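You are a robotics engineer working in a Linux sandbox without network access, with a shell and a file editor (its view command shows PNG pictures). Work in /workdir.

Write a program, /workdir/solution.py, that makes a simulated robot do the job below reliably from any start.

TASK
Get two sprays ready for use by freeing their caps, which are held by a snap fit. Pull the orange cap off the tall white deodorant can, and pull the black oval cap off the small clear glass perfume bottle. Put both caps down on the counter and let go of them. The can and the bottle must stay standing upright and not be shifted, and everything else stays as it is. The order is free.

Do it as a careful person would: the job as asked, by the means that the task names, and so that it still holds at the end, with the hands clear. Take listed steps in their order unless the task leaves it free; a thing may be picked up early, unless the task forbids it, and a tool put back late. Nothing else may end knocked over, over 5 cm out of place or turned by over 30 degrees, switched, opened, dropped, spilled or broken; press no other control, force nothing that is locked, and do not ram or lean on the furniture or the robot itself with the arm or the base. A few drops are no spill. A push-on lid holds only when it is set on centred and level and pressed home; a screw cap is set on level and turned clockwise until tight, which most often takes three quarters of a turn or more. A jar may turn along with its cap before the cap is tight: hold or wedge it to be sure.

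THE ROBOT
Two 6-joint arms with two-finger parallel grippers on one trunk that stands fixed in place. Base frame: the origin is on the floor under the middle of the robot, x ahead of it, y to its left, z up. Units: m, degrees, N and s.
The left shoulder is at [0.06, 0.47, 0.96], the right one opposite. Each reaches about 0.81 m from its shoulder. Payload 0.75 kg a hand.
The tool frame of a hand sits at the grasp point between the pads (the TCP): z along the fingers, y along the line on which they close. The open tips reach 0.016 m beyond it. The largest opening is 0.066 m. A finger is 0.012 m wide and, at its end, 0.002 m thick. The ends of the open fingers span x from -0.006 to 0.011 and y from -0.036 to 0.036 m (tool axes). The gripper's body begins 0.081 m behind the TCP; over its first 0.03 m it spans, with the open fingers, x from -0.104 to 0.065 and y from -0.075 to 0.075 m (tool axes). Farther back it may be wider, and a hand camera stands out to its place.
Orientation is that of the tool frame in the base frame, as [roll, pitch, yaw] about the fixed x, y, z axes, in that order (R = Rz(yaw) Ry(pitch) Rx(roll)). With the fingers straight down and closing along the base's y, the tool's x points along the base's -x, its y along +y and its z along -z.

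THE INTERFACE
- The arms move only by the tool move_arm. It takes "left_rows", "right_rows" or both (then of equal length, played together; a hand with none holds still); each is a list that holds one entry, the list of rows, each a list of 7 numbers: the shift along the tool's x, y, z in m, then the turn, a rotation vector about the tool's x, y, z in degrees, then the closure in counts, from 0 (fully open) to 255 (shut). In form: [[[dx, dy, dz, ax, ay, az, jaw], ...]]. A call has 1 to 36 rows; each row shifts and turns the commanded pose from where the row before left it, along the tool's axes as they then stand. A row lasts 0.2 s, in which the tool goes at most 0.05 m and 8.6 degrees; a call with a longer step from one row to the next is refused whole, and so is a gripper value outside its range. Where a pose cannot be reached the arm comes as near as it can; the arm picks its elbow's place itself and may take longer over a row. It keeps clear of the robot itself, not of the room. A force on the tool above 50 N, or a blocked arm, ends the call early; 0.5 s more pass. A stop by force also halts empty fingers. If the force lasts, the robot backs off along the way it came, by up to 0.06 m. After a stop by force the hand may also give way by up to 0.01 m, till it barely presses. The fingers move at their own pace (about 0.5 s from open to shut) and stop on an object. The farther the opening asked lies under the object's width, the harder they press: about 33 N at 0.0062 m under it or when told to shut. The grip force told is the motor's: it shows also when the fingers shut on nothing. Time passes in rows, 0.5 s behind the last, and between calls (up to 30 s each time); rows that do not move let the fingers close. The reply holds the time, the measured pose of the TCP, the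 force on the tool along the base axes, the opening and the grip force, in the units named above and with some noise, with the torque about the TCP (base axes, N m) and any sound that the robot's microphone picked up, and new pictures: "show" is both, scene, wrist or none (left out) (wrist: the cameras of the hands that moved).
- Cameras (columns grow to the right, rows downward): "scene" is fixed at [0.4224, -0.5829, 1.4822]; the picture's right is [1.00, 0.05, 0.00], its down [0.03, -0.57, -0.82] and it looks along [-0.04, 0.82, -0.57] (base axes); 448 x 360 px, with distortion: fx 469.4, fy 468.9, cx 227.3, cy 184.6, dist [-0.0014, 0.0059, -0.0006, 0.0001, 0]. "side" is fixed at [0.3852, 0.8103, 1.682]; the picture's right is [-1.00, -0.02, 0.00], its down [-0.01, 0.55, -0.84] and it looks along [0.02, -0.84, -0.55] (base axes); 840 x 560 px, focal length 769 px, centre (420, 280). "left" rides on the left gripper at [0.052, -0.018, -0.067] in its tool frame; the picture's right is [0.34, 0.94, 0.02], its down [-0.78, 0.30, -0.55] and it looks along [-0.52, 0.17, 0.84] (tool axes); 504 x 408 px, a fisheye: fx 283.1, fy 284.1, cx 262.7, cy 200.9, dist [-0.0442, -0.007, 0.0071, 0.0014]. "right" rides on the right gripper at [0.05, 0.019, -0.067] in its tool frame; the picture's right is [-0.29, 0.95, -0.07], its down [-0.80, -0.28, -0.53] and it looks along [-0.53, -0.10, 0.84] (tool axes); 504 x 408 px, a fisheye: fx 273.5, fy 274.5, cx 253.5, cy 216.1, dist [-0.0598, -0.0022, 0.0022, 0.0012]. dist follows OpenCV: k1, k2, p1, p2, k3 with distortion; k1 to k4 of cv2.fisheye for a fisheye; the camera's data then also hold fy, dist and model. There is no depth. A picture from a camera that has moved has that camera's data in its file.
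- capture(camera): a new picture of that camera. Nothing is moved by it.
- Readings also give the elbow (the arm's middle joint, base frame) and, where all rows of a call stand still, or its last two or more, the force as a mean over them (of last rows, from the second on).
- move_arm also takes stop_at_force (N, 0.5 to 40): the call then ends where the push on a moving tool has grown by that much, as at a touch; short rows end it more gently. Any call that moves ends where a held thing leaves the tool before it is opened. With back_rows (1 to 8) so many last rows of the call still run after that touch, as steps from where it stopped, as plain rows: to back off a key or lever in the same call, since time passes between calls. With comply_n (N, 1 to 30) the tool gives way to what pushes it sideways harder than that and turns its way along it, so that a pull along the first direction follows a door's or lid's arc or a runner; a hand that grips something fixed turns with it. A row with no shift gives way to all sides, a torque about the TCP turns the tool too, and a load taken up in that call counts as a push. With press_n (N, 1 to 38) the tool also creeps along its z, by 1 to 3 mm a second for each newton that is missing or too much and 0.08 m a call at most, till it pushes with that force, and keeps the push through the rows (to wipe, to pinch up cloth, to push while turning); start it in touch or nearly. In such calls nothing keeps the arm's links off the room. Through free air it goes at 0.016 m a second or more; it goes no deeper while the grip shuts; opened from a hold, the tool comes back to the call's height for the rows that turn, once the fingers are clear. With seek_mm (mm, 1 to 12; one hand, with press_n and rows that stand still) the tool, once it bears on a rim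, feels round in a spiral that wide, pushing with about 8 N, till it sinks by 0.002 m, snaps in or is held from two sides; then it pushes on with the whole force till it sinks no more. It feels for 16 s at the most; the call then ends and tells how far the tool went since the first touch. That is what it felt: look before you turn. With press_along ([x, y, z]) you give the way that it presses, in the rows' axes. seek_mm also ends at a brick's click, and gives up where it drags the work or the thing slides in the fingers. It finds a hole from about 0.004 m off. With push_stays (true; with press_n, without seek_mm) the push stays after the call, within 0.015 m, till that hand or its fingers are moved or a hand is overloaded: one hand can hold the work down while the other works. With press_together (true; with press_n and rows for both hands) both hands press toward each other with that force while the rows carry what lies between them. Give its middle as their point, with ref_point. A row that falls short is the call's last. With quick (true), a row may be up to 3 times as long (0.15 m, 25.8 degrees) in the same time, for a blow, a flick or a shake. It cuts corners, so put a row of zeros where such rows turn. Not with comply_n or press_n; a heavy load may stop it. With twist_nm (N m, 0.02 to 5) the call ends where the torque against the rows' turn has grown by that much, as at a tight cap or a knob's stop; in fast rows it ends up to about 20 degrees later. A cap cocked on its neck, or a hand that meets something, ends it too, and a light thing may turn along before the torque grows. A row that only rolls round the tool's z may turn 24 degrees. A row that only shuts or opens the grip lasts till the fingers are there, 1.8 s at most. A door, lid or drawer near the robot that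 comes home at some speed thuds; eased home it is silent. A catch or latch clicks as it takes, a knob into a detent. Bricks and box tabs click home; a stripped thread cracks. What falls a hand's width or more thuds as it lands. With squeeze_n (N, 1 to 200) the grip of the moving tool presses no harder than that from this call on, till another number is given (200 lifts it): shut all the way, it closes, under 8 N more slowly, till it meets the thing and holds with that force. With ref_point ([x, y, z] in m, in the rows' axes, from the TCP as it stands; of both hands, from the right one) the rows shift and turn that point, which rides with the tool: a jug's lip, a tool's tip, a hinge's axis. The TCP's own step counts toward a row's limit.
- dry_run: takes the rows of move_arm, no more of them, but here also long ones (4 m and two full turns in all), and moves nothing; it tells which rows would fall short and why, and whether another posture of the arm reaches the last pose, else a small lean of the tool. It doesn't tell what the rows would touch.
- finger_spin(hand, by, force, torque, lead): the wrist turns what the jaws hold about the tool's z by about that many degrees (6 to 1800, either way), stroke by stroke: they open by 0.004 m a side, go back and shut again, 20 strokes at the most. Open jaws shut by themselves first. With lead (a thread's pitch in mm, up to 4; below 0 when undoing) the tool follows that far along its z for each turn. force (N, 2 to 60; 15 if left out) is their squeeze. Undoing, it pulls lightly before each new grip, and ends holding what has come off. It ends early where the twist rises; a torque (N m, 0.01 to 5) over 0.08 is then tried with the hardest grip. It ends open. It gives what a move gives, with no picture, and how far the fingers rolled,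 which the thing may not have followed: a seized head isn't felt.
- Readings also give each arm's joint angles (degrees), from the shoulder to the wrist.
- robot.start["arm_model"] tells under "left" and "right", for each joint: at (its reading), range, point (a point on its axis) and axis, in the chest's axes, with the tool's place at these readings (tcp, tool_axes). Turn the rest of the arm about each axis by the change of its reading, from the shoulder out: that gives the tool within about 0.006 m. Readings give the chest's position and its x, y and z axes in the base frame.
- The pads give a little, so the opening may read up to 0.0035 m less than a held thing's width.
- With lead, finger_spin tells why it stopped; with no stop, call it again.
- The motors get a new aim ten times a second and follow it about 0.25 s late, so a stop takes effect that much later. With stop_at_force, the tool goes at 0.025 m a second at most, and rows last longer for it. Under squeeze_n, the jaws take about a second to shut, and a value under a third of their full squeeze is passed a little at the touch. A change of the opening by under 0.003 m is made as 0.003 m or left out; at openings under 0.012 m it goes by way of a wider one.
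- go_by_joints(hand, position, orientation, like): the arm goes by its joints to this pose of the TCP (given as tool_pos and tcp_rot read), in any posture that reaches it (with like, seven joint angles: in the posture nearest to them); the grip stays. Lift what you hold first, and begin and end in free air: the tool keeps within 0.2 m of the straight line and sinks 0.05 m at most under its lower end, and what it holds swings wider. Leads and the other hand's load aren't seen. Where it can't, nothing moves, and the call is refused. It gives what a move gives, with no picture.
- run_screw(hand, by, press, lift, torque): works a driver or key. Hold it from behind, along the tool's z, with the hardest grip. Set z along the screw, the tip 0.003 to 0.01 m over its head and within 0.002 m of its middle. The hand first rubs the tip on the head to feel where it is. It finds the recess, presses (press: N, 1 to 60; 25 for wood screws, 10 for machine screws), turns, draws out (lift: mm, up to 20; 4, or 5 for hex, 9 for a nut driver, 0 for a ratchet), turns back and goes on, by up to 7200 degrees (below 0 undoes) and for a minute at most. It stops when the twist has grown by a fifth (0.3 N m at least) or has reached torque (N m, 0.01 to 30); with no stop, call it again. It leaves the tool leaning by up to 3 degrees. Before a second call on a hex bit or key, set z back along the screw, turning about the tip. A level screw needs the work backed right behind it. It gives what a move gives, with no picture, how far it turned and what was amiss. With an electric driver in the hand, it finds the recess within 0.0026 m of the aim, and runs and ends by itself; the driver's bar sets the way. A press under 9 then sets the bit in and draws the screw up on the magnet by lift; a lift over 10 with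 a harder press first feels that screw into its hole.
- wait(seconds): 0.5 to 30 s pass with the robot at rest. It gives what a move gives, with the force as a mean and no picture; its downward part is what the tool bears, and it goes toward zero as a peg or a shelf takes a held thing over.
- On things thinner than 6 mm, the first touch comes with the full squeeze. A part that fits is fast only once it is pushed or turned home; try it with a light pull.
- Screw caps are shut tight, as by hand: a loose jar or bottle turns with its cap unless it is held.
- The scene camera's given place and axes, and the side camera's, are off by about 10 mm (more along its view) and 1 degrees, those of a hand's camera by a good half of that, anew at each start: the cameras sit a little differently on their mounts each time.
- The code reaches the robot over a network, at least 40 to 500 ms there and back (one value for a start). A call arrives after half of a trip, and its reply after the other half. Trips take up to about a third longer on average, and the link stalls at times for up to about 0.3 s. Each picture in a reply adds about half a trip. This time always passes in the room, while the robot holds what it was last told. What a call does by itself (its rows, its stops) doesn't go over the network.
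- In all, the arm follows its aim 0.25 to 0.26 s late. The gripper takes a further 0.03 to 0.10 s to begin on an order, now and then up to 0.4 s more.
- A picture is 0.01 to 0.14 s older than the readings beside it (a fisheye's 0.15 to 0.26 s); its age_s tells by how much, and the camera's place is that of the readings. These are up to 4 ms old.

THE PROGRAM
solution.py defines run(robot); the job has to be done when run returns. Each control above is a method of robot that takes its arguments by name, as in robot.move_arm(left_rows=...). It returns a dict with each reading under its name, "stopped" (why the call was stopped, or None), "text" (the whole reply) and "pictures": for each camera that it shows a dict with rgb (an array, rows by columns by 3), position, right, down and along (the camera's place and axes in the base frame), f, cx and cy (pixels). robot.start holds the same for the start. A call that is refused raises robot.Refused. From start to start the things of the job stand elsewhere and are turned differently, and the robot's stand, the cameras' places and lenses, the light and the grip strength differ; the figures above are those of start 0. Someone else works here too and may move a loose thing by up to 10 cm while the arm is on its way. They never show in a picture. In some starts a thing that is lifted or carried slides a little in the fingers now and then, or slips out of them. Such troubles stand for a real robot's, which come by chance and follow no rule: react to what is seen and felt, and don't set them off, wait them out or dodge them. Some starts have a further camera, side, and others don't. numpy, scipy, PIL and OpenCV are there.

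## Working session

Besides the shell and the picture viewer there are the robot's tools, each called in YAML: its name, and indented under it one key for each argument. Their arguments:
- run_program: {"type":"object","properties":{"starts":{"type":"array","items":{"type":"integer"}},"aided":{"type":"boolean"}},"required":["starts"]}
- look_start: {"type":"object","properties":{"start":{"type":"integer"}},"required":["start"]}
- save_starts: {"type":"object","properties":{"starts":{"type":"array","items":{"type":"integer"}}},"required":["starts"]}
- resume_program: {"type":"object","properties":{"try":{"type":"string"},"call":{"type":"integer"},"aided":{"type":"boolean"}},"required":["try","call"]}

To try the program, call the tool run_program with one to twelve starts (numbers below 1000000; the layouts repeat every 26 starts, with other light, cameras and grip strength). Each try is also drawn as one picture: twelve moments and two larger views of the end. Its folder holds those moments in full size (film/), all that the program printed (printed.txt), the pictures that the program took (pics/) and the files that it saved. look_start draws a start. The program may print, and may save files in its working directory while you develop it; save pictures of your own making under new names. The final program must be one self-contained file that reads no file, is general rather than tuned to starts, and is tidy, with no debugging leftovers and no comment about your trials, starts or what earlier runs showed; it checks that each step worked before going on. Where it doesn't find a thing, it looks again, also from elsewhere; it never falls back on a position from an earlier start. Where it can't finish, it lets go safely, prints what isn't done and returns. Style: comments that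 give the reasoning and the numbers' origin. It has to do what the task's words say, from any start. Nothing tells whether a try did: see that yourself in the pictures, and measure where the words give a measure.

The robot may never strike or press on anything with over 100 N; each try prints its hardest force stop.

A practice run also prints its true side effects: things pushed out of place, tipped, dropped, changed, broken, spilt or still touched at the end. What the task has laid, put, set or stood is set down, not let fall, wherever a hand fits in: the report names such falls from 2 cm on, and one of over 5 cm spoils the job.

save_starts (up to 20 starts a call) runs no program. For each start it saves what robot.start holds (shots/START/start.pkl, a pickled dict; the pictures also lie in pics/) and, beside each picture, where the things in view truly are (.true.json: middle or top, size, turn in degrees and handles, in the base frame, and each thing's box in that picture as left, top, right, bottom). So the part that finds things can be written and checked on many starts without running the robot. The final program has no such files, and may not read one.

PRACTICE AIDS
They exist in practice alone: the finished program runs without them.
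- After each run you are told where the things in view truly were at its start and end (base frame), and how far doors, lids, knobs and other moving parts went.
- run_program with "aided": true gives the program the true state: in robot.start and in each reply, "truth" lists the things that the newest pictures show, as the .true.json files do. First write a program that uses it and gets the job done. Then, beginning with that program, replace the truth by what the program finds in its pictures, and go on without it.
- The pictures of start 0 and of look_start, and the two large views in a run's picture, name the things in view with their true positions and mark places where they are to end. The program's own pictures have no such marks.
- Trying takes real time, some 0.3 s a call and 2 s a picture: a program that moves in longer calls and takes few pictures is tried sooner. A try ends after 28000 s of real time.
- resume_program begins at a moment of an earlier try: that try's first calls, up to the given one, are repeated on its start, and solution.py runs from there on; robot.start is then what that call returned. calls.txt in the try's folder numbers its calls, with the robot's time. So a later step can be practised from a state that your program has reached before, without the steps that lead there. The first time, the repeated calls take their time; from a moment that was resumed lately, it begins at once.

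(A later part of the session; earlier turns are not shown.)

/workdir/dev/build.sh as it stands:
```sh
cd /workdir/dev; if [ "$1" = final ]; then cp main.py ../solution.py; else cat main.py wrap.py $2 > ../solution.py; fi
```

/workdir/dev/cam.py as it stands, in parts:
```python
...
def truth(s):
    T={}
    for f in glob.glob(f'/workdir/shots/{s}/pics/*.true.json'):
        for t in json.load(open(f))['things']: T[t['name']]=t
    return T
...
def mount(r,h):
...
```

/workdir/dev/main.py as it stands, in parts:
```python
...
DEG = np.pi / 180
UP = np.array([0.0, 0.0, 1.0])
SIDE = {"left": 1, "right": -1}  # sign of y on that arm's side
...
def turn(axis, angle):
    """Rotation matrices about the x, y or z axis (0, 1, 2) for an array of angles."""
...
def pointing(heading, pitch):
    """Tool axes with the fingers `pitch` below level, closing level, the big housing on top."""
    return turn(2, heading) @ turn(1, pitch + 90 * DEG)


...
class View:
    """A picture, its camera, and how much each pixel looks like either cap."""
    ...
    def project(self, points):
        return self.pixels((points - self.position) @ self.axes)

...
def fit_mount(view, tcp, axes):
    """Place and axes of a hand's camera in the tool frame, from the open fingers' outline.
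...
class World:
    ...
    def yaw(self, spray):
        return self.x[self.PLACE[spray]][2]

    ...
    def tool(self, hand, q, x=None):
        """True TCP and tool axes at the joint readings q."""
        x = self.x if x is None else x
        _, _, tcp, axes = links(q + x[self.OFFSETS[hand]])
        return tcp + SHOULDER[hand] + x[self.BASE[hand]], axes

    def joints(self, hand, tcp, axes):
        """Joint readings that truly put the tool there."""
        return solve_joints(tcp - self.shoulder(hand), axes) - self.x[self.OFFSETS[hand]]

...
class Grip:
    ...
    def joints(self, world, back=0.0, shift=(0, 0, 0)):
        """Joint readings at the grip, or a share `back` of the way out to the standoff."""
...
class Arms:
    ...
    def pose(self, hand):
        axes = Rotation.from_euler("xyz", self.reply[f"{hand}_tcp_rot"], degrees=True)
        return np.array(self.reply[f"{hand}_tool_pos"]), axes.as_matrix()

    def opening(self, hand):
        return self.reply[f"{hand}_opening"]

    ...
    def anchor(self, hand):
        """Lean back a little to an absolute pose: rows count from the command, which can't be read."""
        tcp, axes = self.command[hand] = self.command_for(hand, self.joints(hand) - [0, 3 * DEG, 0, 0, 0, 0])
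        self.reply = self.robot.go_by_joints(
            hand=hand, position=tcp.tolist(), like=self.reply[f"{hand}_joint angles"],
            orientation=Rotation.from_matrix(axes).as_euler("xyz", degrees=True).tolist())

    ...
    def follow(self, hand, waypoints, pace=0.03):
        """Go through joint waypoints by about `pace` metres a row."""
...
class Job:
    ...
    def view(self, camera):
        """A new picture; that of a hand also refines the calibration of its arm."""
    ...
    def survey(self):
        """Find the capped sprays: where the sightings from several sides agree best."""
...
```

View /workdir/m.png

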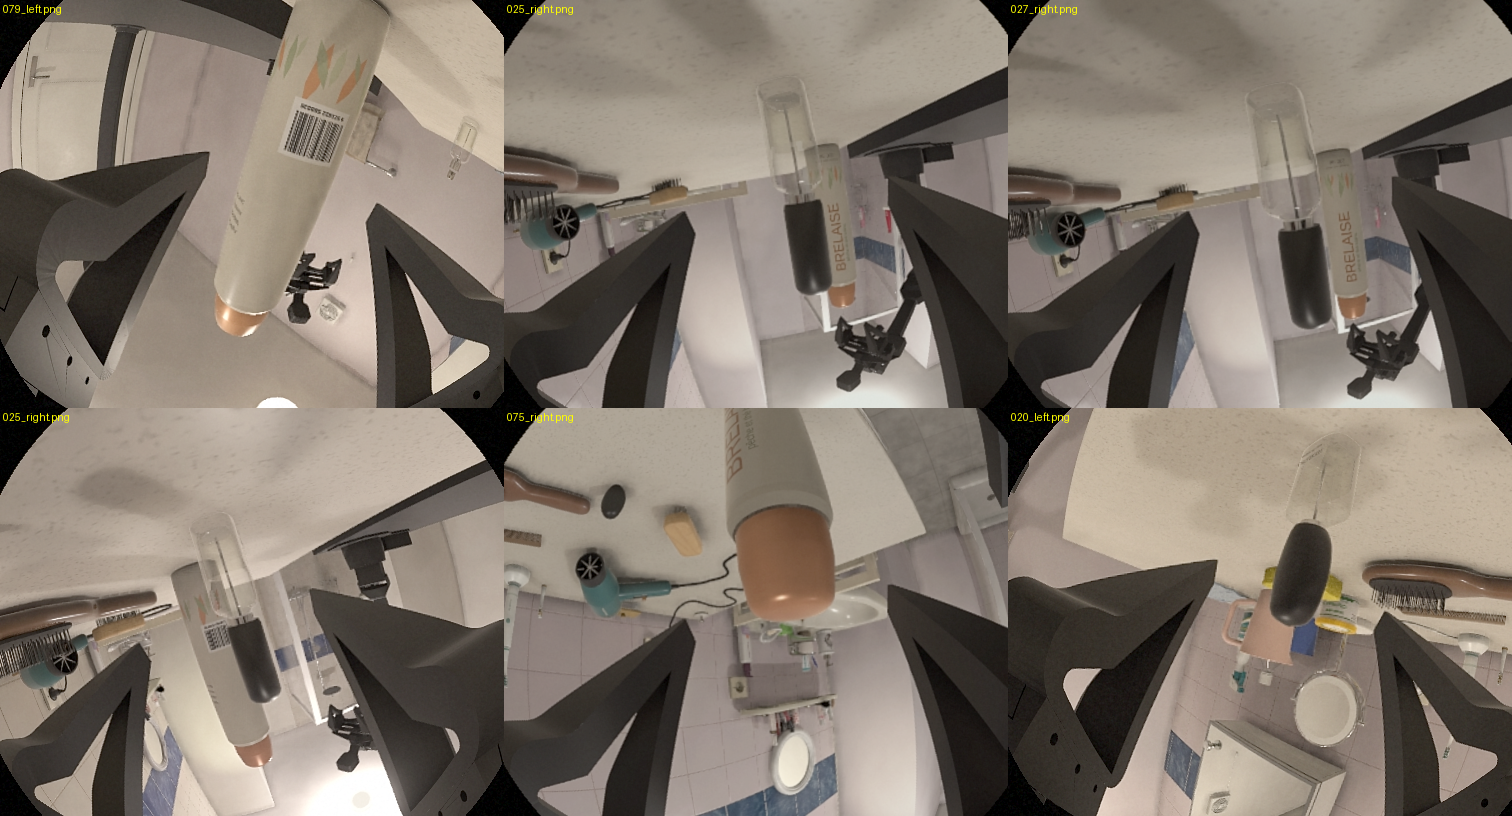

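```bash
cd /workdir/dev
python3 -c "
import pickle,cam,numpy as np
L=pickle.load(open('../runs/010_start4/log.pkl','rb'))
r=L[36][2]; print({k:v for k,v in r.items() if k not in('truth','text')}); print(r['text'])
for s in (2,3,8,12,13,15,16,17,18,20):
    T=cam.truth(s); print(s,T['deodorant can']['centre'],T['small perfume bottle']['centre'],T['small perfume bottle']['yaw'])
"
```

```text
{'stopped': None, 'clock': 77.1, 'left_tool_pos': [0.466, -0.1202, 0.9321], 'left_tcp_rot': [179.4, 50.2, 124.6], 'left_force': [2.0, -2.5, -7.1], 'left_mean force': [1.58, -2.95, -6.93], 'left_wrist_torque': [0.13, 0.01, -0.01], 'left_opening': 0.0159, 'left_grip_force': 23.8, 'left_joint angles': [55.7, 49.5, 0.0, 49.9, -1.7, 30.4, 1.7], 'left_elbow': [0.2101, 0.2491, 1.1087], 'right_tool_pos': [0.4723, -0.1241, 0.8969], 'right_tcp_rot': [169.3, 61.0, -91.9], 'right_force': [3.4, 1.4, 2.8], 'right_mean force': [3.72, 1.23, 2.34], 'right_wrist_torque': [0.05, 0.15, 0.05], 'right_opening': 0.0217, 'right_grip_force': 24.3, 'right_joint angles': [21.3, 37.4, 0.0, 87.2, 70.9, 65.8, -111.8], 'right_elbow': [0.274, -0.387, 1.1619], "left joints allow a turn about the tool's z of": [170.0, -170.0], "right joints allow a turn about the tool's z of": [280.0, -60.0], 'chest position': [0.0, -0.0, 0.96], 'chest axes': [[1.0, 0.0, 0.0001], [0.0, 1.0, 0.0], [-0.0001, 0.0, 1.0]], 'heard': 'pop', 'pictures': {}}
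clock: 77.1
left_tool_pos: [0.466, -0.1202, 0.9321]
left_tcp_rot: [179.4, 50.2, 124.6]
left_force: [2.0, -2.5, -7.1]
left_mean force: [1.58, -2.95, -6.93]
left_wrist_torque: [0.13, 0.01, -0.01]
left_opening: 0.0159
left_grip_force: 23.8
left_joint angles: [55.7, 49.5, 0.0, 49.9, -1.7, 30.4, 1.7]
left_elbow: [0.2101, 0.2491, 1.1087]
right_tool_pos: [0.4723, -0.1241, 0.8969]
right_tcp_rot: [169.3, 61.0, -91.9]
right_force: [3.4, 1.4, 2.8]
right_mean force: [3.72, 1.23, 2.34]
right_wrist_torque: [0.05, 0.15, 0.05]
right_opening: 0.0217
right_grip_force: 24.3
right_joint angles: [21.3, 37.4, 0.0, 87.2, 70.9, 65.8, -111.8]
right_elbow: [0.274, -0.387, 1.1619]
left joints allow a turn about the tool's z of: [170.0, -170.0]
right joints allow a turn about the tool's z of: [280.0, -60.0]
chest position: [0.0, -0.0, 0.96]
chest axes: [[1.0, 0.0, 0.0001], [0.0, 1.0, 0.0], [-0.0001, 0.0, 1.0]]
heard: pop
2 [0.368, 0.006, 0.953] [0.463, -0.147, 0.89] -86.0
3 [0.588, 0.135, 0.956] [0.526, -0.128, 0.893] -87.0
8 [0.389, -0.004, 0.964] [0.458, -0.192, 0.9] -97.0
12 [0.484, 0.258, 0.962] [0.428, -0.111, 0.898] -83.0
13 [0.386, -0.021, 0.947] [0.458, -0.171, 0.883] -84.0
15 [0.432, -0.012, 0.951] [0.434, -0.094, 0.887] -85.0
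16 [0.389, 0.108, 0.961] [0.511, -0.193, 0.898] -87.0
17 [0.462, 0.112, 0.954] [0.517, -0.19, 0.89] -86.0
18 [0.495, -0.021, 0.962] [0.505, -0.087, 0.898] -103.0
20 [0.455, -0.097, 0.959] [0.468, -0.177, 0.896] -85.0
```

```bash
cd /workdir/dev
ls ../runs/010_start4/film; python3 - <<'E'
from main import *
import pickle,glob
from PIL import Image
f=sorted(glob.glob('../runs/010_start4/film/*'))
ims=[]
for n in f[:12]:
    im=Image.open(n); print(n,im.size)
E
```

```text
00_0s.png
01_15s.png
02_25s.png
03_40s.png
04_52s.png
05_65s.png
06_73s.png
07_85s.png
08_95s.png
09_111s.png
10_126s.png
11_141s.png
../runs/010_start4/film/00_0s.png (640, 400)
../runs/010_start4/film/01_15s.png (640, 400)
../runs/010_start4/film/02_25s.png (640, 400)
../runs/010_start4/film/03_40s.png (640, 400)
../runs/010_start4/film/04_52s.png (640, 400)
../runs/010_start4/film/05_65s.png (640, 400)
../runs/010_start4/film/06_73s.png (640, 400)
../runs/010_start4/film/07_85s.png (640, 400)
../runs/010_start4/film/08_95s.png (640, 400)
../runs/010_start4/film/09_111s.png (640, 400)
../runs/010_start4/film/10_126s.png (640, 400)
../runs/010_start4/film/11_141s.png (640, 400)
```

```bash
cd /workdir/dev; cat > x_hand.py <<'E'
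def _x(self):
    for hand in SIDE:
        self.world.mount[hand] = fit_mount(View(self.robot.start["pictures"][hand]), *self.arms.pose(hand))
    for hand in SIDE: self.arms.anchor(hand)
    self.survey()
    w, a = self.world, self.arms
    P = np.array([0.42, 0.0, 1.25])
    RL = pointing(-45 * DEG, 0); RR = pointing(45 * DEG, 8 * DEG)
    out = []
    a.follow("right", [w.joints("right", P - 0.125 * RR[:, 2] + 0.03 * UP, RR)])
    for roll, jaw in ((0, 0), (90, 0), (90, 140), (-90, 0)):
        a.jaw["left"] = jaw
        a.follow("left", [w.joints("left", P + 0.06 * RL[:, 2], RL @ turn(2, roll * DEG))])
        v = self.view("right")
        out.append((self.robot.log[-1][2]["pictures"]["right"], v.position, v.axes, w.tool("left", a.joints("left")), a.opening("left"), w.mount["left"]))
    pickle.dump(out, open("hand.pkl", "wb"))
Job.run = _x
E
sh build.sh dev x_hand.py
```

```text
(no output)
```

run_program:
  starts: [4]
  aided: true

```text
start 4: the program ran to its end; ended at 37 s after 21 calls; force stops 0; side effects: none; picture: runs/011_start4/film.png
truly, at the start (base frame, m): deodorant can middle [0.396, 0.1, 0.95], turned 1.0 degrees; small perfume bottle middle [0.467, -0.119, 0.887], turned -77.0 degrees; deodorant cap middle [0.396, 0.1, 1.052], turned 1.0 degrees; black perfume cap middle [0.467, -0.119, 0.934], turned -77.0 degrees; hairbrush middle [0.646, -0.067, 0.875], turned -93.0 degrees
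truly, at the end (base frame, m): deodorant can middle [0.396, 0.1, 0.95], turned 1.0 degrees; small perfume bottle middle [0.467, -0.119, 0.887], turned -77.0 degrees; deodorant cap middle [0.396, 0.1, 1.052], turned 1.0 degrees; black perfume cap middle [0.467, -0.119, 0.934], turned -77.0 degrees; hairbrush middle [0.646, -0.067, 0.875], turned -93.0 degrees
```

```bash
cd /workdir/dev; cat > seehand.py <<'E'
from main import *
import pickle
D=pickle.load(open('../runs/011_start4/hand.pkl','rb'))
ims=[];S=3
for k,(pic,pos,ax,(tcp,R),op,mount) in enumerate(D[:2]):
    v=View(pic); v.position,v.axes=pos,ax
    im=(255*(np.array(pic['rgb'])/255.)**0.5).astype(np.uint8); im=cv2.resize(im,None,fx=S,fy=S,interpolation=cv2.INTER_CUBIC)
    def px(p): return ((v.project(tcp+np.array(p)/1000@R.T)+0.5)*S-0.5).round().astype(int)
    for z in range(-140,21,10):
        for a in range(-100,81,10):
            p=[a,-op*500,z] if k==0 else [0,a,z]
            c=(255,0,0) if z%50==0 or a%50==0 else (0,255,0)
            cv2.circle(im,tuple(px(p).tolist()),2,c,-1)
    c=px([0,0,-40]); x0=int(np.clip(c[0]-400,0,504*S-800))
    ims.append(im[124:1224,x0:x0+800])
cv2.imwrite('/workdir/m.png',np.hstack(ims)[...,::-1])
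E
python3 seehand.py
```

```text
(no output)
```

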